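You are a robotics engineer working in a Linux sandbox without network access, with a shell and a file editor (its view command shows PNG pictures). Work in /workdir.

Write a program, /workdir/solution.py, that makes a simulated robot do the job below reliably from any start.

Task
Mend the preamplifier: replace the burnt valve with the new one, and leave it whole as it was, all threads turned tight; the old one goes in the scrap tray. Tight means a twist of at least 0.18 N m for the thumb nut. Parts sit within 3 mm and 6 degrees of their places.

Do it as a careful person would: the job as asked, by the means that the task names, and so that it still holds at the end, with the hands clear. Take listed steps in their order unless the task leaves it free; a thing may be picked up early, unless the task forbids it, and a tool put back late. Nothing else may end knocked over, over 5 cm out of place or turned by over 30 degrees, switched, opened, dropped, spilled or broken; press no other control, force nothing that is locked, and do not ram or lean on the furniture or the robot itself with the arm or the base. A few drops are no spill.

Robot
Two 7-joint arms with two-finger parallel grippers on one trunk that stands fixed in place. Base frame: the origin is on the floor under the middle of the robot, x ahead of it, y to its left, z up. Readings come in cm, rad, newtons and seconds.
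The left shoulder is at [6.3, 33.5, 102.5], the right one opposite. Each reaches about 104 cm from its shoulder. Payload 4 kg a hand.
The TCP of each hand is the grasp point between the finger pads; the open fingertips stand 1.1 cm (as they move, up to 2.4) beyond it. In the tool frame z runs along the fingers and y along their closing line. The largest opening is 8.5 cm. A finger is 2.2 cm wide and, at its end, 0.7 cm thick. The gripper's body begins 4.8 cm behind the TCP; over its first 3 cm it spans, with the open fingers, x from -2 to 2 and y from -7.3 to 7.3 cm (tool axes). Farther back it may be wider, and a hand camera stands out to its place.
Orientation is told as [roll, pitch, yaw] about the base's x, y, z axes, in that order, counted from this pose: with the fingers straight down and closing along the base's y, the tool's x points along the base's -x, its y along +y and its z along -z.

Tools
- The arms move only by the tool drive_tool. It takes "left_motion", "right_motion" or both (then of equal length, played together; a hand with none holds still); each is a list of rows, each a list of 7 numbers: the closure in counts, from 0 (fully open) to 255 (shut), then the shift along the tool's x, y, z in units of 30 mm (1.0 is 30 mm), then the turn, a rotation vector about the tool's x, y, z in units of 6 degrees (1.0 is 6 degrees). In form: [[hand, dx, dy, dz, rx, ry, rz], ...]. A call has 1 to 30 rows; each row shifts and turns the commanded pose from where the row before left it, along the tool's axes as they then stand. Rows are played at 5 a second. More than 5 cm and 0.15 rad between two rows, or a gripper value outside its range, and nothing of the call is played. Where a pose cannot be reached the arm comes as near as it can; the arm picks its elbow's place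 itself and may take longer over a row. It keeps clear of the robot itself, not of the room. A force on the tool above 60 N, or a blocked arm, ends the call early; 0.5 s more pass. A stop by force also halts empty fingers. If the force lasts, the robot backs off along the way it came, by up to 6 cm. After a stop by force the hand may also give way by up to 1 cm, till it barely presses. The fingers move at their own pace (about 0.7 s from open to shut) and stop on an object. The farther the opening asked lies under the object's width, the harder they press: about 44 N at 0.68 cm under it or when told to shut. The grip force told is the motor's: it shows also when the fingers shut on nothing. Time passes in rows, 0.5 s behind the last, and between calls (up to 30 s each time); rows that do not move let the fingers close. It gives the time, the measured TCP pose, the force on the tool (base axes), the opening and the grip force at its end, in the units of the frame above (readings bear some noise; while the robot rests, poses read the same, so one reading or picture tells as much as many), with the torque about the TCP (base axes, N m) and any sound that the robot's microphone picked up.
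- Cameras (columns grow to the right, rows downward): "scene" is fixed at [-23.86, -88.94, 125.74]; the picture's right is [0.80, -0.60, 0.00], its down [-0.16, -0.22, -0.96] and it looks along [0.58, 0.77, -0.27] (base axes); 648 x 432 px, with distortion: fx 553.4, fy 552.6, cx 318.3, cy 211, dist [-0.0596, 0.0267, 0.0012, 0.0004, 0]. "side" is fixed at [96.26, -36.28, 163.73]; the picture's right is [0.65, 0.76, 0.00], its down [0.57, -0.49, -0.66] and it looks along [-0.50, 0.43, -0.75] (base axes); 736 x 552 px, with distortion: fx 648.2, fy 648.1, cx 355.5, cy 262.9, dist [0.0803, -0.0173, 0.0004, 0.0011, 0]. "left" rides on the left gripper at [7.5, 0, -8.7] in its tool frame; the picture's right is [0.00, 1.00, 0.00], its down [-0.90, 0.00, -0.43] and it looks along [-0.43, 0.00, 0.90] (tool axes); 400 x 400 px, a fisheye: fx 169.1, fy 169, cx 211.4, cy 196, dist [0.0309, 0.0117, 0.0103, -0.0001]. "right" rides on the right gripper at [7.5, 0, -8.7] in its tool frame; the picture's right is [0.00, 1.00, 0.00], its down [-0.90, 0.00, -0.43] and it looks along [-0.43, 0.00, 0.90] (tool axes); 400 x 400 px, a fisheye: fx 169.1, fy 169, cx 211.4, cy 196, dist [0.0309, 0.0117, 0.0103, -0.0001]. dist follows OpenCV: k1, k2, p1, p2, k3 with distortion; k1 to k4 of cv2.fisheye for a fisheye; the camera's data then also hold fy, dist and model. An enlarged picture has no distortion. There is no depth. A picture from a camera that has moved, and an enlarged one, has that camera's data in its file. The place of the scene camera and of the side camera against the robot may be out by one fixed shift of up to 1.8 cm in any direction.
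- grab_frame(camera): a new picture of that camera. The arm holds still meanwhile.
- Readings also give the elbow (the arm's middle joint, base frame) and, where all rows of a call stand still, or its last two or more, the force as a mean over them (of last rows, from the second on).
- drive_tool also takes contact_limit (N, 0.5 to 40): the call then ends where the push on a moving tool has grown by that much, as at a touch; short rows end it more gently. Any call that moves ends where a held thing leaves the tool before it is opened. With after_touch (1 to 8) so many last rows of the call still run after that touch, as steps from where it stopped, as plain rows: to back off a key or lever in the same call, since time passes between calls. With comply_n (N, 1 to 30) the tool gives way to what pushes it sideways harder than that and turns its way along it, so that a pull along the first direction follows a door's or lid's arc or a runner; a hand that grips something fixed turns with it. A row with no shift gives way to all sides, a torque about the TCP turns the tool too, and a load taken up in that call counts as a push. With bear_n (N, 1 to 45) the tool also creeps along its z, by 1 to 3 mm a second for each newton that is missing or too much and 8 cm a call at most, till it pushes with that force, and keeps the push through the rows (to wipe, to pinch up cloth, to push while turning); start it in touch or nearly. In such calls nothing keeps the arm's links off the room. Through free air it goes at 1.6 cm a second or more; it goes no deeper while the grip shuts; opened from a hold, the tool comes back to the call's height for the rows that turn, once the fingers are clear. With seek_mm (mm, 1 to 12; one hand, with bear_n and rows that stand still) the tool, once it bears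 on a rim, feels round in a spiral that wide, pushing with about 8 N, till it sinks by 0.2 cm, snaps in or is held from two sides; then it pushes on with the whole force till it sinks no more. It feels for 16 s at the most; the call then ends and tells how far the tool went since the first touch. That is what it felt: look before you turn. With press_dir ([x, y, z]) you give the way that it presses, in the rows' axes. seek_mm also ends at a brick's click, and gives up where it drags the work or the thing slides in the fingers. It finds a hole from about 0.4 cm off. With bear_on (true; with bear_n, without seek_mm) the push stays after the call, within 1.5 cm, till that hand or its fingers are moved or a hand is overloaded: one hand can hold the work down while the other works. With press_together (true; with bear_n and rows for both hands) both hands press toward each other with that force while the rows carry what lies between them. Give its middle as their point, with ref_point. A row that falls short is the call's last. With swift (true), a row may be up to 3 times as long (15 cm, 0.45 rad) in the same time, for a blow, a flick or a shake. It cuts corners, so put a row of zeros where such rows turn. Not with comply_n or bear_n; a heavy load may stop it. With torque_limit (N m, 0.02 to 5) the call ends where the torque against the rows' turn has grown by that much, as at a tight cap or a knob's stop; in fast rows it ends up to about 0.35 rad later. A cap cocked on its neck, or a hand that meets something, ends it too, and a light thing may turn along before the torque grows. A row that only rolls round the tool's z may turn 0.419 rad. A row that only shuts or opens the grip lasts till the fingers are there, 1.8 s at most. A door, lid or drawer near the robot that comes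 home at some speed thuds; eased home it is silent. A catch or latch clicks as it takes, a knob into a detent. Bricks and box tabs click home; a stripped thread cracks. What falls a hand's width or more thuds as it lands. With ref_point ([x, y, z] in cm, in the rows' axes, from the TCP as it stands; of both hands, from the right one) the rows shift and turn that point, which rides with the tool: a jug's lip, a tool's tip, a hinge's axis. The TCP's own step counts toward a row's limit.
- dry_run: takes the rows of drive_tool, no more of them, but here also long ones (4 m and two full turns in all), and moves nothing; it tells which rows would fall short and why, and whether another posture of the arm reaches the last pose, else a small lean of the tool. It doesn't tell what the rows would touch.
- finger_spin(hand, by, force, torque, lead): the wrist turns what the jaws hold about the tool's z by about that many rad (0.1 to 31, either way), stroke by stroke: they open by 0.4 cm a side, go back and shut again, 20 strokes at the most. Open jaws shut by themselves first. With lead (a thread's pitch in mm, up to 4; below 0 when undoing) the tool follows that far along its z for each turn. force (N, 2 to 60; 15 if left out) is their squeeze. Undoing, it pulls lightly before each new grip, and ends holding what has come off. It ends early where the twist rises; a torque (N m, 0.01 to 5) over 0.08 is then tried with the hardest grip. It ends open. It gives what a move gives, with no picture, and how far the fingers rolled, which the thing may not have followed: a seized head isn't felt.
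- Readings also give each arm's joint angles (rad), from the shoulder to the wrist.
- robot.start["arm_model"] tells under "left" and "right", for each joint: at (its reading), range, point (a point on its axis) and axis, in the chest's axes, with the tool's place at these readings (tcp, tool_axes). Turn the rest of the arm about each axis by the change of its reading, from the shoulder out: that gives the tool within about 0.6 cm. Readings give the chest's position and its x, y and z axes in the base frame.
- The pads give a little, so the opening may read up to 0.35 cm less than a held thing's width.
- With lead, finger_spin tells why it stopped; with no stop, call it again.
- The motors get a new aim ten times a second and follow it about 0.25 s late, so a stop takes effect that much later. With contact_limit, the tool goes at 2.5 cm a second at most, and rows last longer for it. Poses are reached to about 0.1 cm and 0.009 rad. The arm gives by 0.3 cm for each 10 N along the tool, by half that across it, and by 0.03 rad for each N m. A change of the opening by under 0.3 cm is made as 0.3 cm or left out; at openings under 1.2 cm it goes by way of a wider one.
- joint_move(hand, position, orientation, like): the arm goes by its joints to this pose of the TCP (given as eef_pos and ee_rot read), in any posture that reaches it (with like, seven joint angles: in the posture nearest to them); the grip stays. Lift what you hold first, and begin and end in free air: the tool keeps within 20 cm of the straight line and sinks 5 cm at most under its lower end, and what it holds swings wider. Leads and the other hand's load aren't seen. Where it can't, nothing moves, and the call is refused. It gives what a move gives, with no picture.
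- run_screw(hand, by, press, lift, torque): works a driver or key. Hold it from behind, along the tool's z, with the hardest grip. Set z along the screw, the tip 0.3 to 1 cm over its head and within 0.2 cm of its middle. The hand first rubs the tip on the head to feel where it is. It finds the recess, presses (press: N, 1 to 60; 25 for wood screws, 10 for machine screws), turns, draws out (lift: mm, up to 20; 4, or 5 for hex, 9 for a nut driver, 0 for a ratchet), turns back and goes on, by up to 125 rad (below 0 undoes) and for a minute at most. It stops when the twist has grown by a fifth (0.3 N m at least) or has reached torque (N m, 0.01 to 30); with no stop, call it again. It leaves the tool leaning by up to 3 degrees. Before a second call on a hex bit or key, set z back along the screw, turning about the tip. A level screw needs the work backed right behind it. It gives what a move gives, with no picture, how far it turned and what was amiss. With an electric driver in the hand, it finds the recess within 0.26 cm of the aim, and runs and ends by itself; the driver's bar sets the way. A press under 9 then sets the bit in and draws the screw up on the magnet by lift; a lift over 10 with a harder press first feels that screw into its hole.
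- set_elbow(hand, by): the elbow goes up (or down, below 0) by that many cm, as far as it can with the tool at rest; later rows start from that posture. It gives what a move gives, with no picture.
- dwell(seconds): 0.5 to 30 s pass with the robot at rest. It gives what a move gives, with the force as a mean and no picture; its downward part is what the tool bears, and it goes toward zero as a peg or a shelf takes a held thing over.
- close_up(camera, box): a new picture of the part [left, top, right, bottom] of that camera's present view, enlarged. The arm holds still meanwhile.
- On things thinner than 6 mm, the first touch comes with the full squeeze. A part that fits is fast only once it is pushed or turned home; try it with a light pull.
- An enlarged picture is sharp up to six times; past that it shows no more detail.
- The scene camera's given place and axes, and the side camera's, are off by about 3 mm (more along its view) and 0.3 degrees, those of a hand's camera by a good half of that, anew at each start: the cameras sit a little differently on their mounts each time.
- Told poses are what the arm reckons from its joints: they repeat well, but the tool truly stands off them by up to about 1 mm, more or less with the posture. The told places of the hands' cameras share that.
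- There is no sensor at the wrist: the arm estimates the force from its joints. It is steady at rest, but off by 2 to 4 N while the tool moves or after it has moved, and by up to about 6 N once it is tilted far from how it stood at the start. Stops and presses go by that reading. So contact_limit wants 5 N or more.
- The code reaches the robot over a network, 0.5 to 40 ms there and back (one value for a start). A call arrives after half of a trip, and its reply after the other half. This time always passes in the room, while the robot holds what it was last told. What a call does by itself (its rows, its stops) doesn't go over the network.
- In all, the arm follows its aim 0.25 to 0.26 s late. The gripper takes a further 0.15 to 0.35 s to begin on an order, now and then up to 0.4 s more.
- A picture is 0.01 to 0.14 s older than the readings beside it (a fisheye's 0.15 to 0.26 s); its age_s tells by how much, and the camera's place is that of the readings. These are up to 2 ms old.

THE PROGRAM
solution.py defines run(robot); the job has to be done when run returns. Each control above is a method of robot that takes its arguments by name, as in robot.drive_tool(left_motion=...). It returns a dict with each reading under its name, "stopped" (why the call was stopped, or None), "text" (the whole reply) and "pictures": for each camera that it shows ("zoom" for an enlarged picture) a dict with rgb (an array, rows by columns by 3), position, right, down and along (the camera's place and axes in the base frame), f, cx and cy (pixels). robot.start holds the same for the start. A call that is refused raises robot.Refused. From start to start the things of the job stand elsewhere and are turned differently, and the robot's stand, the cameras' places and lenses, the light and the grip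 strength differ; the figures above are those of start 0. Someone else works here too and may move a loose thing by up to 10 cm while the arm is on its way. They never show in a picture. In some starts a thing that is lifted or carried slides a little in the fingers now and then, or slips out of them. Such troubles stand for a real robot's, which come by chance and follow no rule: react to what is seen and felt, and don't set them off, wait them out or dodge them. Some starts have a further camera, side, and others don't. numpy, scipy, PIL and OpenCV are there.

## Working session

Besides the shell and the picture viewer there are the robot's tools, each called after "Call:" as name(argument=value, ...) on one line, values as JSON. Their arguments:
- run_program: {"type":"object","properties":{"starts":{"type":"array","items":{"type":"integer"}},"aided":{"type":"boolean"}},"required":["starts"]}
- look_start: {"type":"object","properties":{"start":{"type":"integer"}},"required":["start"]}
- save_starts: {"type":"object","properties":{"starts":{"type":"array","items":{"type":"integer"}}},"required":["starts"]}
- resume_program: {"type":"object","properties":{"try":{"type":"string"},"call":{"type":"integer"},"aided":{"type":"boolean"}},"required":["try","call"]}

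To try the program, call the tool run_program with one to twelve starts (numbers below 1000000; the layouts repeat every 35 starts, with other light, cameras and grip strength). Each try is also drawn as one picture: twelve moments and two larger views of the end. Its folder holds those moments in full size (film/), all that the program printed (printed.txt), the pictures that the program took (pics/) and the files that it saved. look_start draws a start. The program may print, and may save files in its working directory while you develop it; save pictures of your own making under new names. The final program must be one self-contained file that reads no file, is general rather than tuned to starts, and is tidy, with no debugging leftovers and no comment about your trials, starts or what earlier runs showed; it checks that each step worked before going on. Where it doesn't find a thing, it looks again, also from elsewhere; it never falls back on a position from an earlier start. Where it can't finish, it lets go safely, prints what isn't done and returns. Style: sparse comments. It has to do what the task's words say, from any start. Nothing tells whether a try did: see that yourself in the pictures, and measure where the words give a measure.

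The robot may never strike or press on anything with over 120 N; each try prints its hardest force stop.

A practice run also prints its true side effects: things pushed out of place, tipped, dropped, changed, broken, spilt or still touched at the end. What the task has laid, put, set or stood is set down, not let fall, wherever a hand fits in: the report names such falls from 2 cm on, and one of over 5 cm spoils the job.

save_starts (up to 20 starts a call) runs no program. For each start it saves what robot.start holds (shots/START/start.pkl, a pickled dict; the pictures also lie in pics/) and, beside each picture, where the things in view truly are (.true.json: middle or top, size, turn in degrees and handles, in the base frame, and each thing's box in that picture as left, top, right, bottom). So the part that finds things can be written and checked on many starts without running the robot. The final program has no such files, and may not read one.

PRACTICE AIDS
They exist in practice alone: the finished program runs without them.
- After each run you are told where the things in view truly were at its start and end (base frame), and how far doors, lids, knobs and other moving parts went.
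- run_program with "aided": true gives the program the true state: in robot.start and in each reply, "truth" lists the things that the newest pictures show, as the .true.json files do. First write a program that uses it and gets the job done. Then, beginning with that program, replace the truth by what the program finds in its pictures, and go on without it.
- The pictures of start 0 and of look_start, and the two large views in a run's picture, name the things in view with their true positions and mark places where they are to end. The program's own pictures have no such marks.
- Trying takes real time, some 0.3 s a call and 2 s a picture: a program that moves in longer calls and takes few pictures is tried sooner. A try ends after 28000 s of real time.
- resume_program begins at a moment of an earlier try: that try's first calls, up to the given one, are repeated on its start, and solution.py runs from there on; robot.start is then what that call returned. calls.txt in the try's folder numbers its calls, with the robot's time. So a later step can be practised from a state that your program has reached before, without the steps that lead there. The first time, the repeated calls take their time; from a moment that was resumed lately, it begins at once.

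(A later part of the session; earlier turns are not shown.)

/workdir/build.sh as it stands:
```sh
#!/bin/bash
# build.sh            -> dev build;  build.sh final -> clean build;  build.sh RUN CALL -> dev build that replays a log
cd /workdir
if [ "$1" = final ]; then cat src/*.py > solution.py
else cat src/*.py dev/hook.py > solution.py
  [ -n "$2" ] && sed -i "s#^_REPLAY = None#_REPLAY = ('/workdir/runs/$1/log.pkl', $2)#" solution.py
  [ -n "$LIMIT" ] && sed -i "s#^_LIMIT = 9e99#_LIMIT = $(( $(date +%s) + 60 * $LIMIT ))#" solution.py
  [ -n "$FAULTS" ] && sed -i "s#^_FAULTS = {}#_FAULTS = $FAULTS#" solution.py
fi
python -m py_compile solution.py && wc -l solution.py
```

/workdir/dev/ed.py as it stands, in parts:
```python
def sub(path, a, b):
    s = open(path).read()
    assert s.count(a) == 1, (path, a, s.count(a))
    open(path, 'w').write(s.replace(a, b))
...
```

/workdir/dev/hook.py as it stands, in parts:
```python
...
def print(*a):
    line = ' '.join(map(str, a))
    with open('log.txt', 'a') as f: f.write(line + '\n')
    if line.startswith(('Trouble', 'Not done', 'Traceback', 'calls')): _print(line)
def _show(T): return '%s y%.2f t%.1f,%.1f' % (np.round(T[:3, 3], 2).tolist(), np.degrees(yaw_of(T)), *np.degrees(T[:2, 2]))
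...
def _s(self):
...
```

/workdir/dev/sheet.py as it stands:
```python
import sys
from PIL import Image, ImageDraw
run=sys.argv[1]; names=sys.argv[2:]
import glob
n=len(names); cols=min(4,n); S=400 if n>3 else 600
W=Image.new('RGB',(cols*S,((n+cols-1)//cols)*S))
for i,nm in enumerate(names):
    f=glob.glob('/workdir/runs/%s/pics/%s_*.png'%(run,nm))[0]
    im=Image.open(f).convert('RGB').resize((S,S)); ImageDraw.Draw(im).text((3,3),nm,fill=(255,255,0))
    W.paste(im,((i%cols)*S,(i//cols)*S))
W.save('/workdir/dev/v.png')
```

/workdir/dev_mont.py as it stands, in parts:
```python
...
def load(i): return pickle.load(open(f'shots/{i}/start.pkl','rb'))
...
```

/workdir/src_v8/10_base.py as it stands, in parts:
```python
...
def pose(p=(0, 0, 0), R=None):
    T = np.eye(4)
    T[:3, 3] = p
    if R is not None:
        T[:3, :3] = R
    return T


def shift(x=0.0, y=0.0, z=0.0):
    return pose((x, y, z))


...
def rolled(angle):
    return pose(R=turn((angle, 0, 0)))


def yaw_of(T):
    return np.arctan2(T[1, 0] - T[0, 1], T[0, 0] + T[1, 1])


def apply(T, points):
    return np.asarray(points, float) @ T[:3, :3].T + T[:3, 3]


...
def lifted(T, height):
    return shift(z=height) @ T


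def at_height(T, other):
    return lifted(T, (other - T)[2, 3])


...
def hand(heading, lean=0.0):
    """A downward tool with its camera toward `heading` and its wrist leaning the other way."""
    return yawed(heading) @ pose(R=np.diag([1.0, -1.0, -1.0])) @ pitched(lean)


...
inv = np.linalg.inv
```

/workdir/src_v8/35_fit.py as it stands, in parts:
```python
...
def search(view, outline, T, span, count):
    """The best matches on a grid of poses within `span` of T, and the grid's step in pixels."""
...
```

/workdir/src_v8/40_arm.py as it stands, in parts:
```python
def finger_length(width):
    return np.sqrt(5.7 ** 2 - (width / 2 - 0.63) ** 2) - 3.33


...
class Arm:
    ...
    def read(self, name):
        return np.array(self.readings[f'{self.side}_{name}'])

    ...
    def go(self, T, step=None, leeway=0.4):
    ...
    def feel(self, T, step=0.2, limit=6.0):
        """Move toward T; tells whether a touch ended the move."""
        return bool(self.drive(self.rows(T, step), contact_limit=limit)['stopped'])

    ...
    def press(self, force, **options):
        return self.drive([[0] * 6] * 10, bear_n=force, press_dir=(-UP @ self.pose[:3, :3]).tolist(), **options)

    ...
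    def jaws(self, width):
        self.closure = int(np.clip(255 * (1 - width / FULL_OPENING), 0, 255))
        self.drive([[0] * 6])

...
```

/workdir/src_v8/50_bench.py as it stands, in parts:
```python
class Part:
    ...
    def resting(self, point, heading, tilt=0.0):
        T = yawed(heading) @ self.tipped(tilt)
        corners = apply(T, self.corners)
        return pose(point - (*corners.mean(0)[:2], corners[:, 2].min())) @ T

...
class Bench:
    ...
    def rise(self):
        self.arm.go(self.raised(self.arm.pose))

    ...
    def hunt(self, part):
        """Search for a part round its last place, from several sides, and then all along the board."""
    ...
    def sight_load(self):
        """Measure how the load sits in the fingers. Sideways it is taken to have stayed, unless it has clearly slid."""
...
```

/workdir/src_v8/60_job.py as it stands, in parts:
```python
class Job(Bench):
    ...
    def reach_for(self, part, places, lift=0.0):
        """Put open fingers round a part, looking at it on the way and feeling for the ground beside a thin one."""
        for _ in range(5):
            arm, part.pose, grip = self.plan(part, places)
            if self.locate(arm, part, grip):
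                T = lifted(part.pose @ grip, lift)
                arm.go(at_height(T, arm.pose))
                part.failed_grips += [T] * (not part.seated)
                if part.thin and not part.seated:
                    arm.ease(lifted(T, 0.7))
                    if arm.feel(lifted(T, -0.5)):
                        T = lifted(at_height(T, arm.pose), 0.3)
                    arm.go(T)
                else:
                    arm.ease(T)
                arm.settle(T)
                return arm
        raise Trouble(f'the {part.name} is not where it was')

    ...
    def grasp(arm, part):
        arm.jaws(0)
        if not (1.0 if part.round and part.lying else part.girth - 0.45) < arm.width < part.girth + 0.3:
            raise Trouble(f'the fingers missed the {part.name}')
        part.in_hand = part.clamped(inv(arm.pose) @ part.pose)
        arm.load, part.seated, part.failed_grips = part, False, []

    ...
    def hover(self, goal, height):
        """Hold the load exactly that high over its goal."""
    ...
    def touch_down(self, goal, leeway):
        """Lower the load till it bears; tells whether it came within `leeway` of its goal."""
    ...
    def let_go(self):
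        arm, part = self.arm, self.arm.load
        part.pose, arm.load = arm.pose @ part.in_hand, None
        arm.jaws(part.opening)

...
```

```bash
cd /workdir && for s in 821 823; do echo == $s; grep -n "Trouble\|BAR\|LOC.*bar\|Done" runs/050_start$s/log.txt | cut -c1-200; done
```

```text
== 821
27:Done: find the amplifier.
99:Done: take off the left nut.
168:Done: take off the right nut.
204:Done: take off the cage.
215:  LOC #230 clamp bar True [48.88, 56.31, 89.43] y-46.60 t0.0,-0.0 by [0.03, 0.01, 0.0] clamp bar err[0.08, 0.11, 0.03]
238:Done: take off the clamp bar.
243:Done: find the burnt valve.
280:Done: put the burnt valve in the tray.
325:Done: plug in the new valve.
353:  BAR #377 [-22.95, 8.53, 0.41] y-0.00 t-1.0,0.0 pitch 1 ([-22.9, 8.5, 0.4], 0)
355:  LOC #378 clamp bar False [39.35, 78.87, 77.75] y-46.72 t-0.7,0.7 by [2.82, 1.06, 0.01] clamp bar err[0.05, 0.07, 0.05]
366:  LOC #390 clamp bar True [39.32, 78.94, 77.75] y-46.75 t-0.7,0.7 by [-0.03, 0.07, 0.0] clamp bar err[0.02, 0.14, 0.05]
407:  LOC #432 clamp bar True [48.79, 56.35, 89.43] y-46.50 t0.0,-0.0 by [-0.02, 0.02, 0.0] clamp bar err[0.09, 0.05, 0.03]
408:Done: put back the clamp bar.
457:Done: put back the cage.
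591:Done: screw on the left nut.
706:Done: screw on the right nut.
== 823
52:Done: find the amplifier.
124:Done: take off the left nut.
191:Done: take off the right nut.
224:Done: take off the cage.
234:  LOC #253 clamp bar True [68.33, 15.19, 89.35] y-90.90 t0.0,-0.0 by [0.01, -0.03, 0.0] clamp bar err[0.03, 0.09, -0.05]
257:Done: take off the clamp bar.
261:Done: find the burnt valve.
299:Done: put the burnt valve in the tray.
352:Done: plug in the new valve.
361:  LOC #388 clamp bar True [74.42, 39.12, 77.65] y-90.95 t-0.0,0.0 by [0.03, -0.05, 0.0] clamp bar err[0.02, 0.02, -0.05]
403:  LOC #432 clamp bar True [68.35, 15.21, 89.35] y-90.43 t0.0,-0.0 by [-0.0, 0.01, 0.0] clamp bar err[0.05, 0.11, -0.05]
404:Done: put back the clamp bar.
453:Done: put back the cage.
568:Done: screw on the left nut.
696:Done: screw on the right nut.
```

```bash
cd /workdir && grep CAL runs/050_start82[13]/log.txt; ls runs/049_start821/pics | grep -v zoom | grep png | tr '\n' ' '; echo; cat runs/049_start821/printed.txt; python - <<'EOF'
import json,glob,numpy as np
for f in sorted(glob.glob('/workdir/runs/049_start821/pics/*_zoom.json')):
    n=int(f.split('/')[-1][:3])
    if 370<n<600:
        d=json.load(open(f)); print(n,d['position'],d['right'],round(d['along'][2],3))
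EOF
```

```text
runs/050_start821/log.txt:  CAL left [-0.115  0.108  0.388] [-0.0006  0.0003 -0.0001] [48.85, 56.3, 76.93] y-46.74 t0.0,0.0
runs/050_start823/log.txt:  CAL left [ 0.087 -0.14  -0.18 ] [ 0.002   0.0009 -0.0007] [68.28, 15.2, 76.88] y-90.86 t0.0,0.0
runs/050_start823/log.txt:  CAL right [-0.004 -0.133  0.138] [ 0.0014 -0.0017 -0.002 ] [68.31, 15.22, 76.85] y-90.90 t0.0,0.0
000_left.png 000_right.png 000_scene.png 000_side.png 001_left.png 002_right.png 003_scene.png 398_left.png 402_left.png 406_left.png 472_left.png 476_left.png 480_left.png 
Done: find the amplifier.
Done: take off the left nut.
Done: take off the right nut.
Done: take off the cage.
Done: take off the clamp bar.
Done: find the burnt valve.
Done: put the burnt valve in the tray.
Done: plug in the new valve.
Trouble: the fingers missed the clamp bar.
Trouble: the fingers missed the clamp bar.
Trouble: the fingers missed the clamp bar.
Done: put back the clamp bar.
Done: put back the cage.
Done: screw on the left nut.
Done: screw on the right nut.
373 [52.0, 53.1, 104.16] [-0.7313, -0.6819, 0.0089] -0.902
379 [57.05, 47.61, 101.1] [-0.7313, -0.6821, -0.0022] -0.903
385 [37.71, 76.77, 104.12] [-0.7297, -0.6837, 0.0011] -0.902
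391 [41.9, 72.37, 90.37] [-0.7302, -0.6833, 0.0008] -0.903
411 [38.66, 80.18, 104.15] [0.817, -0.5766, 0.0097] -0.903
412 [38.66, 80.18, 104.15] [0.8169, -0.5766, 0.0097] -0.903
417 [39.92, 78.87, 104.41] [-0.7277, -0.6781, -0.103] -0.902
422 [43.02, 74.15, 90.5] [-0.7274, -0.6795, -0.0962] -0.905
442 [38.7, 80.2, 104.27] [0.7279, 0.6784, 0.0994] -0.89
447 [32.36, 84.64, 90.28] [0.7216, 0.6856, 0.0969] -0.89
464 [39.43, 78.47, 104.27] [-0.7307, -0.6827, 0.0021] -0.909
484 [39.48, 80.93, 104.23] [0.8106, -0.5855, 0.0083] -0.903
485 [39.48, 80.93, 104.22] [0.8106, -0.5855, 0.0083] -0.903
490 [40.68, 79.56, 104.24] [-0.74, -0.6726, 0.0004] -0.906
495 [46.5, 73.34, 90.58] [-0.7354, -0.6777, 0.0032] -0.908
513 [39.46, 80.89, 104.12] [0.7366, 0.6763, -0.005] -0.898
518 [32.27, 88.6, 90.36] [0.7377, 0.6751, 0.0037] -0.899
533 [53.96, 61.2, 104.43] [0.7273, 0.6862, -0.0007] -0.901
534 [53.96, 61.2, 104.43] [0.7273, 0.6862, -0.0007] -0.901
535 [53.96, 61.2, 104.43] [0.7273, 0.6862, -0.0007] -0.901
539 [41.7, 63.86, 104.29] [0.7271, 0.6866, 0.005] -0.902
543 [41.63, 63.92, 103.14] [0.7267, 0.687, 0.0034] -0.898
556 [49.02, 56.29, 104.08] [-0.7294, -0.684, -0.0003] -0.901
562 [53.99, 50.96, 102.2] [-0.7342, -0.6788, 0.0005] -0.906
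568 [30.16, 69.44, 104.14] [-0.7242, -0.6896, -0.0018] -0.901
573 [34.1, 65.03, 98.01] [-0.728, -0.6855, 0.0007] -0.902
586 [42.31, 50.17, 109.2] [-0.7323, -0.6811, 0.001] -0.901
587 [42.31, 50.17, 109.2] [-0.7323, -0.6811, 0.001] -0.901
588 [42.31, 50.17, 109.2] [-0.7323, -0.6811, 0.001] -0.901
593 [53.96, 50.84, 109.34] [-0.7323, -0.6809, -0.0001] -0.904
597 [54.08, 50.88, 100.03] [-0.7264, -0.6873, 0.0011] -0.898
```

```bash
cd /workdir && sed -n 353,382p runs/050_start821/log.txt | cut -c1-230; python dev/sheet.py 049_start821 417 422 442 447 464 484 490 495 513 518
```

```text
  BAR #377 [-22.95, 8.53, 0.41] y-0.00 t-1.0,0.0 pitch 1 ([-22.9, 8.5, 0.4], 0)
  fit #378 sight:hunt [39.35, 78.87, 77.94] y-46.72 t0.0,-0.0 share [0.99, 0.99, 0.36] moved [0.0, 0.0, 0.19] y0.02 t0.0,0.0 | clamp bar err[0.05, 0.07, 0.24] tilt0
  LOC #378 clamp bar False [39.35, 78.87, 77.75] y-46.72 t-0.7,0.7 by [2.82, 1.06, 0.01] clamp bar err[0.05, 0.07, 0.05]
   #379 l drive n1  p[34.96, 72.95, 95.47] w5.24 F[-0.8, 0.2, -0.2] q[-0.7, 0.5, 0.4, 1.5, -0.2, 1.2, 0.2]
   #380 l drive n14  p[35.12, 84.61, 95.63] w5.24 F[0.0, -0.8, -0.1] q[-1.1, 0.7, 0.0, 1.2, -0.1, 1.2, 1.9]
   #381 l drive n1  p[35.21, 84.59, 95.56] w5.24 F[1.0, -1.2, 0.9] q[-1.1, 0.7, 0.0, 1.2, -0.1, 1.2, 1.9]
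   #382 l drive n1  p[35.22, 84.6, 95.54] w5.24 F[0.9, -1.1, 0.9] q[-1.1, 0.7, 0.0, 1.2, -0.1, 1.2, 1.9]
  fit #384 sight:locate [39.32, 78.94, 77.82] y-46.68 t0.0,-0.0 share [0.96, 0.96, 0.39] moved [-0.07, 0.03, 0.08] y0.03 t0.0,0.0 | clamp bar err[0.02, 0.14, 0.12] tilt0
   #385 l drive n1  p[35.22, 84.59, 95.66] w5.24 F[1.1, -1.3, 0.3] q[-1.1, 0.7, 0.0, 1.2, -0.1, 1.2, 1.9]
   #386 l drive n2  p[39.09, 78.93, 95.58] w5.24 F[1.5, 1.8, 0.2] q[-1.0, 0.6, 0.0, 1.3, -0.0, 1.1, 1.8]
   #387 l drive n28 {'contact_limit': 8.0} p[39.35, 78.69, 81.46] w5.24 F[0.2, 2.1, 2.3] q[-1.0, 0.8, -0.0, 1.5, -0.1, 0.8, 1.8]
   #388 l drive n1  p[39.23, 78.91, 81.65] w5.24 F[1.1, 0.7, -0.1] q[-1.0, 0.8, 0.0, 1.5, -0.0, 0.8, 1.8]
  fit #390 sight:locate [39.37, 78.87, 77.87] y-46.75 t0.0,-0.0 share [0.96, 0.96, 0.44] moved [0.09, -0.01, 0.12] y-0.07 t0.0,-0.0 | clamp bar err[0.07, 0.07, 0.17] tilt0
  LOC #390 clamp bar True [39.32, 78.94, 77.75] y-46.75 t-0.7,0.7 by [-0.03, 0.07, 0.0] clamp bar err[0.02, 0.14, 0.05]
   #391 l drive n1  p[39.24, 78.81, 81.61] w5.24 F[1.5, 1.0, 0.3] q[-1.0, 0.8, 0.0, 1.5, -0.0, 0.8, 1.8]
   #392 l drive n4 {'contact_limit': 8.0} p[39.21, 78.83, 79.82] w5.24 F[1.6, -0.4, 1.3] q[-1.0, 0.8, -0.0, 1.5, -0.1, 0.8, 1.8]
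   #393 l drive n1  p[39.18, 78.92, 79.84] w5.24 F[2.0, -1.0, -0.2] q[-1.0, 0.8, -0.0, 1.5, -0.1, 0.7, 1.8]
   #394 l drive n7 {'contact_limit': 6.0} p[39.21, 78.94, 79.29] w5.24 F[0.5, 1.0, 2.3] q[-1.0, 0.8, -0.0, 1.5, -0.0, 0.7, 1.8] stopped=stopped in row 6 (left hand): the force on the tool changed by as much as was asked; the comma
   #395 l drive n1  p[39.16, 78.87, 79.64] w5.24 F[0.9, 0.7, -2.0] q[-1.0, 0.8, -0.0, 1.5, -0.1, 0.7, 1.8]
   #396 l drive n1  p[39.17, 78.77, 79.56] w5.24 F[2.4, 1.0, 0.1] q[-1.0, 0.8, -0.0, 1.5, -0.1, 0.7, 1.8]
   #397 l drive n1  p[39.18, 78.89, 79.51] w5.24 F[2.1, 1.0, 1.2] q[-1.0, 0.8, -0.0, 1.5, -0.0, 0.8, 1.8]
   #398 l drive n1  p[39.2, 78.86, 79.66] w5.24 F[0.3, 0.7, 2.3] q[-1.0, 0.8, -0.0, 1.5, -0.1, 0.7, 1.8]
   #399 l drive n1  p[39.21, 78.85, 79.58] w3.39 F[1.6, 0.9, 2.4] q[-1.0, 0.8, -0.0, 1.5, -0.1, 0.7, 1.8]
   #400 l drive n8  p[39.24, 78.87, 82.57] w3.39 F[0.9, 1.0, -1.1] q[-1.0, 0.8, -0.0, 1.5, -0.0, 0.8, 1.8]
   #401 l drive n7  p[39.29, 78.79, 96.01] w3.39 F[0.3, 1.2, -0.7] q[-1.0, 0.6, -0.0, 1.3, -0.0, 1.1, 1.8]
   #402 l drive n8  p[48.84, 66.57, 95.61] w3.39 F[1.6, 2.3, 1.7] q[-0.7, 0.6, -0.0, 1.3, 0.0, 1.2, 1.5]
   #403 l drive n1  p[48.93, 66.55, 95.82] w3.39 F[1.7, 1.6, -0.3] q[-0.7, 0.6, -0.0, 1.3, 0.0, 1.2, 1.5]
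  fit #405 fit_amplifier [48.8, 56.32, 76.93] y-46.34 t-0.0,0.0 share [0.88, 0.88, 0.52] moved [-0.06, -0.04, -0.0] y0.39 t-0.0,-0.0 | inA [-0.02, 0.0, 0.03] y0.66 t-0.0,-0.0
  fit #406 sight_target [43.17, 62.27, 91.33] y-46.34 t-0.0,0.0 share [0.9, 0.9] moved [0.01, 0.04, -0.0] y0.00 t-0.0,0.0 | inA [-8.21, -0.05, 14.43] y0.66 t-0.0,0.0
  fit #407 sight_target [54.44, 50.38, 91.33] y-46.34 t-0.0,0.0 share [0.94, 0.94] moved [-0.01, -0.02, -0.0] y0.00 t-0.0,0.0 | inA [8.17, 0.08, 14.43] y0.66 t-0.0,0.0
```

View /workdir/dev/v.png

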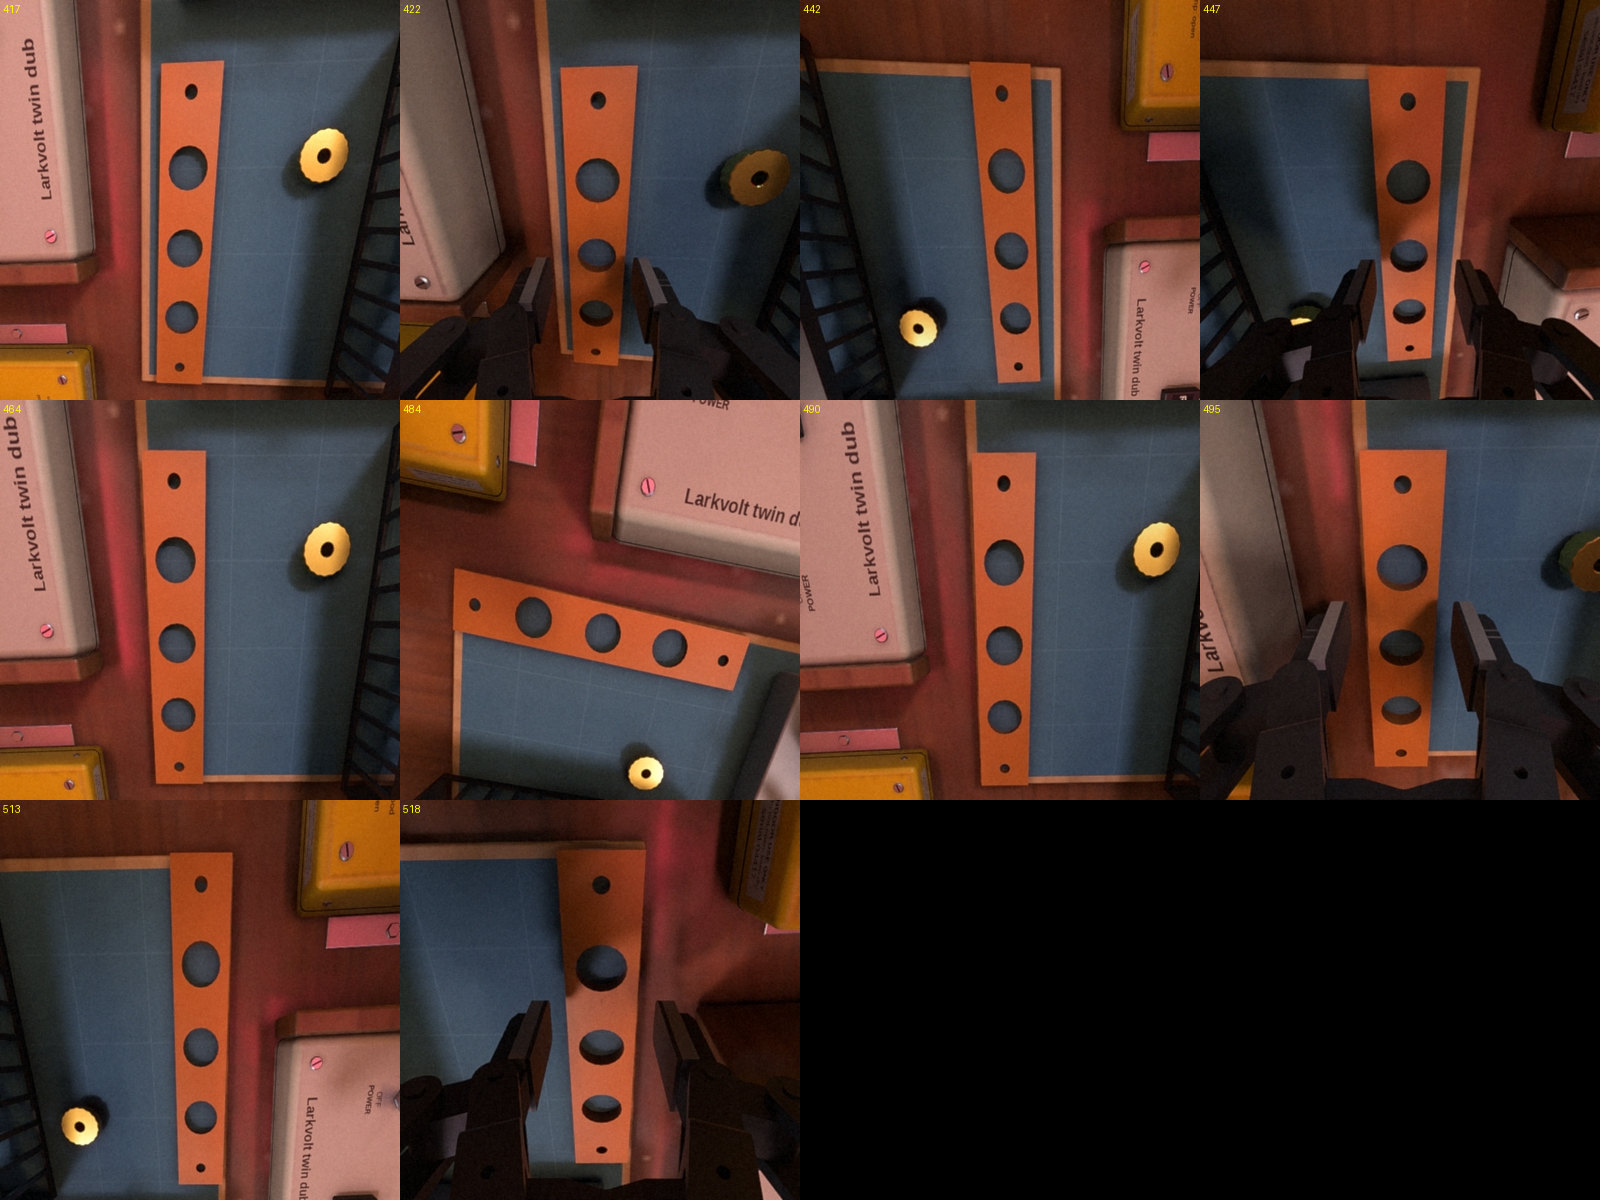

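```bash
cd /workdir && cat > dev/t38.py <<'EOF'
import glob, re, numpy as np
rows = {'bar': [], 'nut': []}
for f in sorted(glob.glob('runs/0[345]*/log.txt')):
    L = open(f).read().split('\n')
    for i, l in enumerate(L):
        m = re.match(r'  LOC #(\d+) (clamp bar|left nut|right nut) True \[([^\]]*)\] y\S+ t(\S+),(\S+)', l)
        if not m: continue
        z = float(m[3].split(',')[2]); tilt = max(abs(float(m[4])), abs(float(m[5])))
        if z > 79 or tilt > 3: continue
        seq = []
        for k in L[i + 1:i + 16]:
            d = re.match(r'   #\d+ . drive n(\d+) (\{.*\})? ?p\[([^\]]*)\] w(\S+) F\[([^\]]*)\]', k)
            if not d: break
            seq.append((int(d[1]), d[2] or '', float(d[3].split(',')[2]), float(d[4]), float(d[5].split(',')[2]), 'stopped' in k, re.search(r'row (\d+)', k)))
        t = [s for s in seq if '6.0' in s[1]]
        c = [b for a, b in zip(seq, seq[1:]) if a[3] - b[3] > 0.5]
        if t and c: rows['bar' if 'bar' in m[2] else 'nut'].append((f.split('/')[1], t[0][3], round(t[0][2] - 76.9, 2), t[0][4], t[0][5], round(c[0][2] - 76.9, 2), c[0][3], c[0][4], t[0][6] and t[0][6][1], t[0][0]))
for k, r in rows.items():
    a = np.array([x[1:8] for x in r], float); print(k, len(a))
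    for name, col in zip('open touch Fz stopped close width Fz'.split(), a.T): print('  ', name, np.round(np.percentile(col, (0, 5, 25, 50, 75, 95, 100)), 2))
for r in rows['bar'][-25:]: print(r)
EOF
python dev/t38.py
```

```text
bar 78
   open [5.15 5.18 5.2  5.24 5.25 5.28 5.28]
   touch [1.94 1.95 2.01 2.05 2.12 2.28 2.52]
   Fz [-1.2  -0.13  1.23  2.7   4.1   5.83  7.  ]
   stopped [0. 0. 0. 1. 1. 1. 1.]
   close [2.22 2.25 2.3  2.34 2.41 2.59 2.9 ]
   width [3.38 3.38 3.39 3.4  3.4  3.41 3.41]
   Fz [-3.1  -1.62 -0.2   0.5   2.    4.54  7.5 ]
nut 118
   open [4.32 4.36 4.4  4.44 4.45 4.46 4.5 ]
   touch [2.06 2.11 2.16 2.19 2.22 2.44 2.93]
   Fz [-2.9  -0.42  1.4   3.05  4.4   6.13  7.9 ]
   stopped [0. 0. 0. 1. 1. 1. 1.]
   close [2.29 2.33 2.41 2.47 2.54 2.71 3.28]
   width [2.39 2.39 2.41 2.52 2.56 2.6  2.61]
   Fz [-3.9  -1.41 -0.68  0.4   1.6   3.3   4.9 ]
('036_start119', 5.2, 2.23, 3.1, False, 2.51, 3.39, 0.5, None, 7)
('036_start120', 5.23, 2.03, 5.0, False, 2.31, 3.39, 2.8, None, 6)
('036_start124', 5.24, 1.97, 0.4, False, 2.41, 3.4, -0.5, None, 6)
('036_start127', 5.25, 2.21, 7.0, False, 2.51, 3.4, 4.8, None, 7)
('036_start130', 5.25, 2.04, 0.1, True, 2.33, 3.4, -1.8, '7', 7)
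('036_start133', 5.24, 2.05, -1.2, True, 2.4, 3.41, -1.5, '7', 7)
('036_start138', 5.25, 2.08, 0.5, True, 2.41, 3.39, 0.5, '7', 7)
('036_start138', 5.25, 2.08, 2.7, True, 2.36, 3.39, 0.8, '7', 7)
('036_start138', 5.21, 2.08, 3.9, False, 2.38, 3.39, 0.2, None, 7)
('041_start703', 5.24, 2.22, 0.0, True, 2.56, 3.4, -3.1, '7', 7)
('041_start709', 5.25, 2.01, 5.8, True, 2.33, 3.39, 3.8, '7', 7)
('042_start736', 5.2, 2.07, 4.8, False, 2.37, 3.4, 6.7, None, 6)
('042_start737', 5.24, 2.03, 2.2, True, 2.34, 3.4, 0.3, '6', 6)
('042_start738', 5.19, 2.27, 0.8, True, 2.53, 3.4, -0.5, '6', 6)
('042_start740', 5.24, 1.99, 0.8, True, 2.31, 3.4, 0.1, '7', 7)
('042_start747', 5.19, 2.13, 3.2, True, 2.41, 3.39, 2.0, '7', 7)
('042_start748', 5.24, 2.05, 0.3, True, 2.38, 3.4, -0.1, '6', 6)
('042_start749', 5.25, 2.21, 4.1, False, 2.5, 3.39, 3.0, None, 6)
('042_start753', 5.25, 2.06, 0.0, True, 2.33, 3.39, -0.8, '6', 6)
('042_start757', 5.28, 2.22, 3.3, False, 2.53, 3.41, 1.6, None, 7)
('042_start760', 5.25, 2.08, -0.3, True, 2.35, 3.4, 0.1, '7', 7)
('042_start764', 5.24, 2.19, -1.0, True, 2.47, 3.4, -0.9, '6', 6)
('042_start767', 5.24, 2.0, 3.1, True, 2.3, 3.4, 1.9, '6', 6)
('050_start821', 5.24, 2.39, 2.3, True, 2.68, 3.39, 2.4, '6', 7)
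('050_start823', 5.28, 2.1, 5.4, False, 2.39, 3.4, 7.5, None, 7)
```

```bash
cd /workdir && sed -n 361,372p runs/050_start823/log.txt | cut -c1-330; sed -n 370,370p runs/050_start821/log.txt
```

```text
  LOC #388 clamp bar True [74.42, 39.12, 77.65] y-90.95 t-0.0,0.0 by [0.03, -0.05, 0.0] clamp bar err[0.02, 0.02, -0.05]
   #389 l drive n1  p[74.4, 39.14, 81.64] w5.24 F[0.2, -1.5, 1.3] q[-0.1, 1.1, -0.2, 0.7, 0.2, 1.3, 1.6]
   #390 l drive n4 {'contact_limit': 8.0} p[74.37, 39.11, 79.78] w5.24 F[-0.7, -2.7, 1.1] q[-0.1, 1.2, -0.2, 0.7, 0.2, 1.3, 1.5]
   #391 l drive n1  p[74.39, 39.11, 79.83] w5.24 F[-0.7, -2.6, 1.2] q[-0.1, 1.2, -0.2, 0.7, 0.2, 1.3, 1.5]
   #392 l drive n7 {'contact_limit': 6.0} p[74.49, 39.09, 79.0] w5.28 F[-2.6, -2.0, 5.4] q[-0.1, 1.2, -0.2, 0.7, 0.2, 1.3, 1.5]
   #393 l drive n1  p[74.46, 39.1, 79.0] w5.24 F[-0.6, -2.1, 4.9] q[-0.1, 1.2, -0.2, 0.7, 0.2, 1.3, 1.5]
   #394 l drive n1  p[74.46, 39.08, 79.01] w5.24 F[-0.9, -2.1, 4.8] q[-0.1, 1.2, -0.1, 0.7, 0.3, 1.3, 1.5]
   #395 l drive n1  p[74.46, 39.09, 79.01] w5.24 F[0.1, -2.0, 4.0] q[-0.1, 1.2, -0.2, 0.7, 0.2, 1.3, 1.5]
   #396 l drive n1  p[74.46, 39.09, 79.01] w5.24 F[0.6, -2.1, 3.1] q[-0.1, 1.2, -0.2, 0.7, 0.2, 1.3, 1.5]
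   #397 l drive n1  p[74.41, 39.19, 79.29] w3.40 F[-1.6, -1.5, 7.5] q[-0.1, 1.2, -0.2, 0.7, 0.2, 1.3, 1.5]
   #398 l drive n8  p[74.37, 39.22, 81.84] w3.40 F[0.2, -1.3, 0.3] q[-0.1, 1.1, -0.2, 0.7, 0.2, 1.3, 1.6]
   #399 l drive n2  p[74.38, 39.12, 82.27] w3.40 F[-0.8, 0.5, 2.3] q[-0.1, 1.1, -0.2, 0.7, 0.2, 1.3, 1.6]
   #394 l drive n7 {'contact_limit': 6.0} p[39.21, 78.94, 79.29] w5.24 F[0.5, 1.0, 2.3] q[-1.0, 0.8, -0.0, 1.5, -0.0, 0.7, 1.8] stopped=stopped in row 6 (left hand): the force on the tool changed by as much as was asked; the commanded pose now lies on the row's line, as far along as the tool got
```

```bash
cd /workdir && cat dev/ed.py && cat > /tmp/e1.py <<'EOF'
exec(open('dev/ed.py').read())
sub(J, """                    if arm.feel(lifted(T, -0.5)):
                        T = lifted(at_height(T, arm.pose), 0.3)
""", """                    if arm.feel(lifted(T, -0.5)):
                        arm.press(9)
                        T = lifted(at_height(T, arm.pose), finger_length(part.girth) - finger_length(part.opening))
""")
EOF
python /tmp/e1.py && cat > dev/exp_roll.py <<'EOF'

def _exp_steps(self):
    for st in _s(self):
        if st[0] == 'put back the clamp bar': break
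        yield st
    bar = self.bar
    def trial(roll, cramped, y):
        def plan(part, places):
            part.cramped = cramped
            return self.arms[0], part.pose, rolled(roll) @ shift(0, 0, part.rise) @ hand(0, 0)
        self.plan = plan
        try:
            arm = self.reach_for(bar, None)
            z = arm.pose[2, 3]
            try: self.grasp(arm, bar)
            except Trouble: print('Trouble EXP miss', roll, cramped, round(z - 76.9, 2), arm.width); arm.jaws(5); self.rise(); self.hunt(bar); return
            T = arm.pose
            arm.go(lifted(arm.pose, 3.0), step=0.4); self.rise(); self.sight_load()
            print('Trouble EXP ok', roll, cramped, round(z - 76.9, 2), round(T[2, 3] - 76.9, 2), arm.width, _show(bar.in_hand), _show(inv(self.amp) @ arm.pose @ bar.in_hand))
            goal = bar.resting(apply(self.board, (-24, y, 0)), yaw_of(self.board))
            self.hover(goal, 1.5); self.touch_down(goal, 0.5); self.let_go(); bar.pose = goal; self.rise()
        finally: del self.plan
    for a in ((0, False, 8.5), (0, False, 8.5), (0.1, False, 8.5), (0.1, True, 10), (0.1, True, 10), (0, True, 7), (0.15, True, 7), (0.2, True, 7)):
        yield 'exp', trial, *a
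Job.steps = _exp_steps
EOF
grep -n "Done: plug" -B3 runs/050_start821/log.txt | cut -c1-150; grep -n "LOC #378" -A3 runs/050_start821/log.txt | cut -c1-150; sed -n 325,332p runs/050_start821/log.txt | cut -c1-120
```

```text
def sub(path, a, b):
    s = open(path).read()
    assert s.count(a) == 1, (path, a, s.count(a))
    open(path, 'w').write(s.replace(a, b))
def between(path, a, b, new):
    s = open(path).read()
    assert s.count(a) == 1, (path, a, s.count(a))
    i = s.index(a); j = s.index(b, i) if b else len(s)
    open(path, 'w').write(s[:i] + new + s[j:])
B, J, A, S, F, V, Z, D = ['/workdir/src/%s.py' % n for n in '50_bench 60_job 40_arm 30_shapes 35_fit 20_view 10_base 45_board'.split()]
322-   #345 l drive n1  p[52.02, 53.06, 92.35] w4.65 F[-0.6, -0.2, 1.1] q[-0.4, 0.6, 0.0, 1.5, -0.0, 1.1, 1.2]
323-  fit #347 sight:locate [51.93, 53.06, 88.85] y-46.73 t-0.0,0.0 share [0.8, 0.8, 0.63] moved [-0.0, 0.0, -0.08] y0.00 t-0.0,0.0 | valve err[0.03, 
324-  LOC #347 new valve True [51.94, 53.06, 88.93] y-46.73 t-0.0,0.0 by [-0.02, 0.03, 0.0] valve err[0.04, 0.06, 0.03]
325:Done: plug in the new valve.
355:  LOC #378 clamp bar False [39.35, 78.87, 77.75] y-46.72 t-0.7,0.7 by [2.82, 1.06, 0.01] clamp bar err[0.05, 0.07, 0.05]
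356-   #379 l drive n1  p[34.96, 72.95, 95.47] w5.24 F[-0.8, 0.2, -0.2] q[-0.7, 0.5, 0.4, 1.5, -0.2, 1.2, 0.2]
357-   #380 l drive n14  p[35.12, 84.61, 95.63] w5.24 F[0.0, -0.8, -0.1] q[-1.1, 0.7, 0.0, 1.2, -0.1, 1.2, 1.9]
358-   #381 l drive n1  p[35.21, 84.59, 95.56] w5.24 F[1.0, -1.2, 0.9] q[-1.1, 0.7, 0.0, 1.2, -0.1, 1.2, 1.9]
Done: plug in the new valve.
   #348 l drive n1  p[52.02, 53.06, 95.47] w4.65 F[0.3, 0.1, -0.8] q[-0.4, 0.5, 0.0, 1.4, -0.0, 1.2, 1.2]
   #349 l drive n10  p[32.61, 82.15, 95.37] w4.65 F[1.5, 0.3, -1.2] q[-1.0, 0.7, 0.1, 1.2, -0.1, 1.3, 1.9]
   #350 l drive n1  p[32.53, 82.07, 95.44] w4.65 F[0.9, 1.5, -0.3] q[-1.0, 0.7, 0.1, 1.2, -0.1, 1.3, 1.9]
   #351 l drive n1  p[32.54, 82.06, 95.44] w5.24 F[0.9, 1.4, -0.3] q[-1.0, 0.7, 0.1, 1.2, -0.1, 1.3, 1.9]
  fit #353 sight:locate [36.52, 77.79, 77.83] y-46.76 t0.0,-0.0 share [0.98, 0.98] moved [0.01, -0.02, 0.09] y-0.02 t0.0
   #354 l drive n2  p[36.5, 77.85, 95.45] w5.24 F[0.4, 1.7, -0.3] q[-0.9, 0.6, 0.1, 1.3, -0.1, 1.2, 1.8]
   #355 l drive n28 {'contact_limit': 8.0} p[36.54, 77.7, 81.33] w5.24 F[0.9, 1.7, 1.4] q[-0.9, 0.8, 0.1, 1.5, -0.1, 0.9
```

```bash
cd /workdir && sed -n 345,349p runs/050_start821/calls.txt; LIMIT=30 ./build.sh 050_start821 347 && cat dev/exp_roll.py >> solution.py && python -m py_compile solution.py
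```

```text
345 774.6 s drive_tool
346 775.6 s dwell
347 775.6 s close_up
348 777.9 s drive_tool
349 780.4 s drive_tool
1690 solution.py
```

Call:
resume_program(try="050_start821", call=347, aided=true)

```text
start 821: the program ran to its end; ended at 1246 s after 337 calls; force stops 0; side effects: none; picture: runs/051_start821/film.png
truly, at the start (base frame, cm): preamplifier chassis middle [50.2, 57.6, 84.1], turned -47.0 degrees; valve cage middle [48.8, 56.2, 85.4], turned -47.0 degrees; valve middle [45.7, 59.5, 85.0], turned -47.0 degrees; valve middle [48.8, 56.2, 85.0], turned -47.0 degrees; valve middle [65.5, 47.9, 80.9], turned -47.0 degrees; thumb nut middle [43.2, 62.2, 90.6], turned -47.0 degrees; thumb nut middle [54.4, 50.3, 90.6], turned -47.0 degrees; burnt valve middle [51.9, 53.0, 85.0], turned -47.0 degrees; scrap tray top [66.3, 35.4, 77.3], turned -47.0 degrees; preamplifier service board middle [50.2, 57.6, 77.1], turned -47.0 degrees; cassette deck stop button middle [62.2, 71.4, 82.6], slid to -0.0 (shut 0.0, open 0.2); cassette deck dub button middle [65.0, 68.6, 82.6], slid to -0.0 (shut 0.0, open 0.2)
truly, at the end (base frame, cm): preamplifier chassis middle [50.2, 57.6, 84.1], turned -47.0 degrees; clamp bar middle [41.8, 82.6, 76.9], turned -47.0 degrees; valve cage middle [28.8, 70.6, 81.4], turned -47.0 degrees; valve middle [45.7, 59.5, 85.0], turned -47.0 degrees; valve middle [48.8, 56.2, 85.0], turned -47.0 degrees; valve middle [51.9, 53.0, 85.0], turned -47.0 degrees; thumb nut middle [36.5, 71.2, 77.7], turned -136.0 degrees; thumb nut middle [57.3, 40.7, 77.7], turned 162.0 degrees; burnt valve middle [67.0, 35.1, 78.8], turned 114.0 degrees; scrap tray top [66.3, 35.4, 77.3], turned -47.0 degrees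; scrap tray middle [66.3, 35.4, 78.4], turned -47.0 degrees; preamplifier service board middle [50.2, 57.6, 77.1], turned -47.0 degrees
truly, parts that move: cassette deck stop button slides from 0 (shut) to 2 (open) mm: -0 at the start, -0 to -0 on the way, -0 at the end; cassette deck dub button slides from 0 (shut) to 2 (open) mm: -0 at the start, -0 to -0 on the way, -0 at the end; cassette deck forward button slides from 0 (shut) to 2 (open) mm: -0 at the start, -0 to -0 on the way, -0 at the end; cassette deck play button slides from 0 (shut) to 2 (open) mm: -0 at the start, -0 to -0 on the way, -0 at the end; cassette deck input knob turns from 0 (shut) to 270 (open) degrees: 162 at the start, 162 to 162 on the way, 162 at the end; cassette deck rewind button slides from 0 (shut) to 2 (open) mm: -0 at the start, -0 to -0 on the way, -0 at the end; cable tester test button slides from 0 (shut) to 2 (open) mm: -0 at the start, -0 to -0 on the way, -0 at the end; battery drawer slides from 0 (shut) to 336 (open) mm: 0 at the start, 0 to 0 on the way, 0 at the end
Trouble EXP ok 0 False 2.31 2.4 3.39 [0.17, -0.07, 1.56] y-179.73 t2.3,0.0 [-22.83, 8.68, 17.16] y0.05 t1.0,-0.0
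Trouble EXP ok 0 False 2.36 2.39 3.39 [0.1, -0.05, 1.47] y178.32 t-0.4,0.0 [-24.05, 8.54, 16.96] y-0.43 t-0.6,0.1
Trouble EXP ok 0.1 False 2.65 2.58 3.44 [0.07, -0.05, 1.68] y-178.22 t-0.7,-0.0 [-24.07, 8.63, 17.12] y0.20 t-0.6,-5.8
Trouble EXP ok 0.1 True 2.48 2.58 3.44 [0.04, -0.05, 1.68] y-176.27 t-0.3,-0.0 [-23.92, 8.74, 17.21] y-0.39 t-0.6,-5.8
Trouble EXP ok 0.1 True 2.5 2.58 3.44 [0.13, -0.06, 1.75] y173.52 t0.2,-0.0 [-24.05, 10.12, 17.16] y-0.11 t0.3,-6.0
Trouble EXP miss 0 True 3.06 0.0
Trouble EXP miss 0.15 True 2.61 0.56
Trouble EXP miss 0.2 True 2.72 0.0
calls 685 real 557 began 01:03:44
```

```bash
cd /workdir && grep -n "EXP" runs/051_start821/log.txt | cut -c1-60; n=$(grep -n "EXP miss 0 " runs/051_start821/log.txt | cut -d: -f1); sed -n $((n-22)),$((n+3))p runs/051_start821/log.txt | cut -c1-260; n=$(grep -n "EXP miss 0.15" runs/051_start821/log.txt | cut -d: -f1); sed -n $((n-14)),$((n))p runs/051_start821/log.txt | cut -c1-220
```

```text
381:Trouble EXP ok 0 False 2.31 2.4 3.39 [0.17, -0.07, 1.56]
414:Trouble EXP ok 0 False 2.36 2.39 3.39 [0.1, -0.05, 1.47]
449:Trouble EXP ok 0.1 False 2.65 2.58 3.44 [0.07, -0.05, 1.
486:Trouble EXP ok 0.1 True 2.48 2.58 3.44 [0.04, -0.05, 1.6
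522:Trouble EXP ok 0.1 True 2.5 2.58 3.44 [0.13, -0.06, 1.75
555:Trouble EXP miss 0 True 3.06 0.0
600:Trouble EXP miss 0.15 True 2.61 0.56
643:Trouble EXP miss 0.2 True 2.72 0.0
   #551 l drive n5  p[39.43, 80.56, 95.52] w4.31 F[3.3, 1.8, 0.3] q[-1.0, 0.7, -0.1, 1.1, 0.1, 1.3, 1.7]
Done: exp.
   #552 l drive n2  p[35.64, 85.05, 95.39] w4.31 F[2.1, 0.9, 0.0] q[-1.1, 0.8, -0.1, 1.0, 0.1, 1.4, 1.8]
   #553 l drive n1  p[35.62, 85.04, 95.35] w4.31 F[1.9, 0.9, -0.1] q[-1.1, 0.8, -0.1, 1.0, 0.1, 1.4, 1.8]
   #554 l drive n1  p[35.62, 85.04, 95.37] w4.31 F[1.9, 1.0, -0.1] q[-1.1, 0.8, -0.1, 1.0, 0.1, 1.4, 1.8]
  fit #556 sight:locate [39.63, 80.71, 77.82] y-47.08 t0.0,-0.0 share [0.98, 0.98] moved [-0.1, 0.01, 0.09] y-0.34 t0.0,0.0 | clamp bar err[0.03, 0.11, 0.12] tilt0
   #557 l drive n1  p[35.64, 85.03, 95.44] w4.31 F[1.9, 0.5, -0.1] q[-1.1, 0.8, -0.1, 1.0, 0.1, 1.4, 1.8]
   #558 l drive n2  p[39.52, 80.68, 95.45] w4.31 F[1.1, 1.7, 0.3] q[-1.0, 0.7, -0.1, 1.1, 0.1, 1.3, 1.7]
   #559 l drive n28 {'contact_limit': 8.0} p[39.54, 80.65, 81.3] w4.31 F[1.9, -0.2, 1.4] q[-1.0, 0.9, -0.1, 1.3, 0.1, 1.0, 1.7]
   #560 l drive n1  p[39.64, 80.79, 81.67] w4.31 F[-0.2, 0.3, -0.2] q[-1.0, 0.9, -0.1, 1.3, 0.1, 1.0, 1.7]
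  fit #562 sight:locate [39.69, 80.66, 77.82] y-47.13 t0.0,-0.0 share [0.98, 0.98, 0.51] moved [0.08, 0.01, 0.08] y-0.05 t0.0,0.0 | clamp bar err[0.09, 0.06, 0.12] tilt0
  LOC #562 clamp bar True [39.63, 80.72, 77.73] y-47.13 t0.0,-0.0 by [-0.06, 0.09, 0.0] clamp bar err[0.03, 0.12, 0.03]
   #563 l drive n1  p[39.7, 80.66, 81.6] w4.31 F[1.8, 1.5, -0.2] q[-1.0, 0.9, -0.1, 1.3, 0.1, 1.0, 1.7]
   #564 l drive n4 {'contact_limit': 8.0} p[39.56, 80.74, 79.9] w4.28 F[0.7, 0.9, 4.6] q[-1.0, 0.9, -0.1, 1.3, 0.1, 0.9, 1.7]
   #565 l drive n1  p[39.55, 80.77, 79.94] w4.28 F[-2.4, 0.0, 5.8] q[-1.0, 0.9, -0.1, 1.3, 0.1, 1.0, 1.7]
   #566 l drive n7 {'contact_limit': 6.0} p[39.57, 80.81, 79.92] w4.28 F[-1.3, 2.2, 1.1] q[-1.0, 0.9, -0.1, 1.3, 0.1, 1.0, 1.7] stopped=stopped in row 4 (left hand): the force on the tool changed by as much as was asked; the commanded pose now lies on the row'
   #567 l drive n10 {'bear_n': 9} p[39.62, 80.82, 79.89] w4.28 F[-2.8, -1.5, 9.3] q[-1.0, 0.9, -0.1, 1.3, 0.1, 0.9, 1.7]
   #568 l drive n1  p[39.57, 80.73, 79.95] w4.28 F[-1.8, -3.0, 7.8] q[-1.0, 0.9, -0.1, 1.3, 0.1, 1.0, 1.7]
   #569 l drive n1  p[39.57, 80.73, 79.95] w4.28 F[-1.6, -2.8, 7.3] q[-1.0, 0.9, -0.1, 1.3, 0.1, 1.0, 1.7]
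   #570 l drive n1  p[39.57, 80.73, 79.96] w4.28 F[-1.2, -2.4, 6.2] q[-1.0, 0.9, -0.1, 1.3, 0.1, 1.0, 1.7]
   #571 l drive n1  p[39.57, 80.73, 79.96] w4.23 F[-2.5, -2.7, 6.6] q[-1.0, 0.9, -0.1, 1.3, 0.1, 1.0, 1.7]
   #572 l drive n1  p[39.96, 80.78, 80.11] w0.00 F[1.5, 1.8, 7.2] q[-1.0, 0.9, -0.1, 1.3, 0.1, 1.0, 1.7]
Trouble EXP miss 0 True 3.06 0.0
   #573 l drive n1  p[39.92, 80.72, 80.13] w4.96 F[-1.8, -0.9, 4.2] q[-1.0, 0.9, -0.1, 1.3, 0.1, 1.0, 1.7]
   #574 l drive n5  p[39.89, 80.76, 94.81] w5.01 F[-0.2, 0.9, -1.1] q[-1.0, 0.8, -0.1, 1.1, 0.1, 1.3, 1.7]
   #575 l drive n1  p[39.84, 80.79, 95.38] w5.01 F[0.7, 2.0, 1.1] q[-1.0, 0.7, -0.1, 1.1, 0.1, 1.3, 1.7]
   #603 l drive n28 {'contact_limit': 8.0} p[39.53, 80.33, 81.79] w4.28 F[1.4, 0.5, 2.8] q[-1.1, 0.8, -0.1, 1.5, 0.1, 0.7, 1.7]
   #604 l drive n1  p[39.41, 80.21, 81.93] w4.28 F[3.0, 1.0, 2.6] q[-1.1, 0.8, -0.1, 1.5, 0.1, 0.7, 1.7]
  fit #606 sight:locate [39.63, 80.33, 77.86] y-47.05 t0.0,-0.0 share [0.95, 0.95, 0.54] moved [0.05, 0.01, -0.14] y0.11 t0.0,-0.0 | clamp bar err[0.03, 0.03, 0.16] tilt0
  LOC #606 clamp bar True [39.6, 80.38, 77.77] y-47.05 t-0.2,0.2 by [0.02, 0.04, -0.23] clamp bar err[-0.0, 0.08, 0.07]
   #607 l drive n1  p[39.42, 80.2, 81.9] w4.28 F[3.0, 0.9, 2.6] q[-1.1, 0.8, -0.1, 1.5, 0.1, 0.7, 1.7]
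   #608 l drive n5 {'contact_limit': 8.0} p[39.53, 80.27, 79.71] w4.28 F[0.7, -0.1, 0.8] q[-1.1, 0.8, -0.1, 1.5, 0.1, 0.7, 1.7]
   #609 l drive n1  p[39.45, 80.31, 79.87] w4.28 F[1.0, 1.8, 0.0] q[-1.1, 0.8, -0.1, 1.5, 0.1, 0.7, 1.7]
   #610 l drive n7 {'contact_limit': 6.0} p[39.43, 80.21, 79.51] w4.31 F[2.5, 2.3, 1.7] q[-1.1, 0.8, -0.1, 1.5, 0.1, 0.7, 1.7] stopped=stopped in row 5 (left hand): the force on the tool changed by as much as was asked; 
   #611 l drive n10 {'bear_n': 9} p[39.46, 80.24, 79.5] w4.31 F[1.4, 0.6, 9.1] q[-1.1, 0.8, -0.1, 1.5, 0.1, 0.7, 1.7]
   #612 l drive n1  p[39.44, 80.24, 79.5] w4.31 F[-0.8, -0.8, 6.8] q[-1.1, 0.8, -0.1, 1.5, 0.1, 0.7, 1.7]
   #613 l drive n1  p[39.45, 80.25, 79.5] w4.31 F[-0.8, -0.8, 7.0] q[-1.1, 0.8, -0.1, 1.5, 0.1, 0.7, 1.7]
   #614 l drive n1  p[39.44, 80.25, 79.5] w4.31 F[-0.6, -0.5, 5.8] q[-1.1, 0.8, -0.1, 1.5, 0.1, 0.7, 1.7]
   #615 l drive n1  p[39.44, 80.24, 79.51] w4.31 F[-0.3, -0.1, 4.4] q[-1.1, 0.8, -0.1, 1.5, 0.1, 0.7, 1.7]
   #616 l drive n1  p[39.48, 80.24, 79.46] w0.56 F[0.3, -1.2, 4.4] q[-1.1, 0.8, -0.1, 1.5, 0.1, 0.7, 1.7]
Trouble EXP miss 0.15 True 2.61 0.56
```

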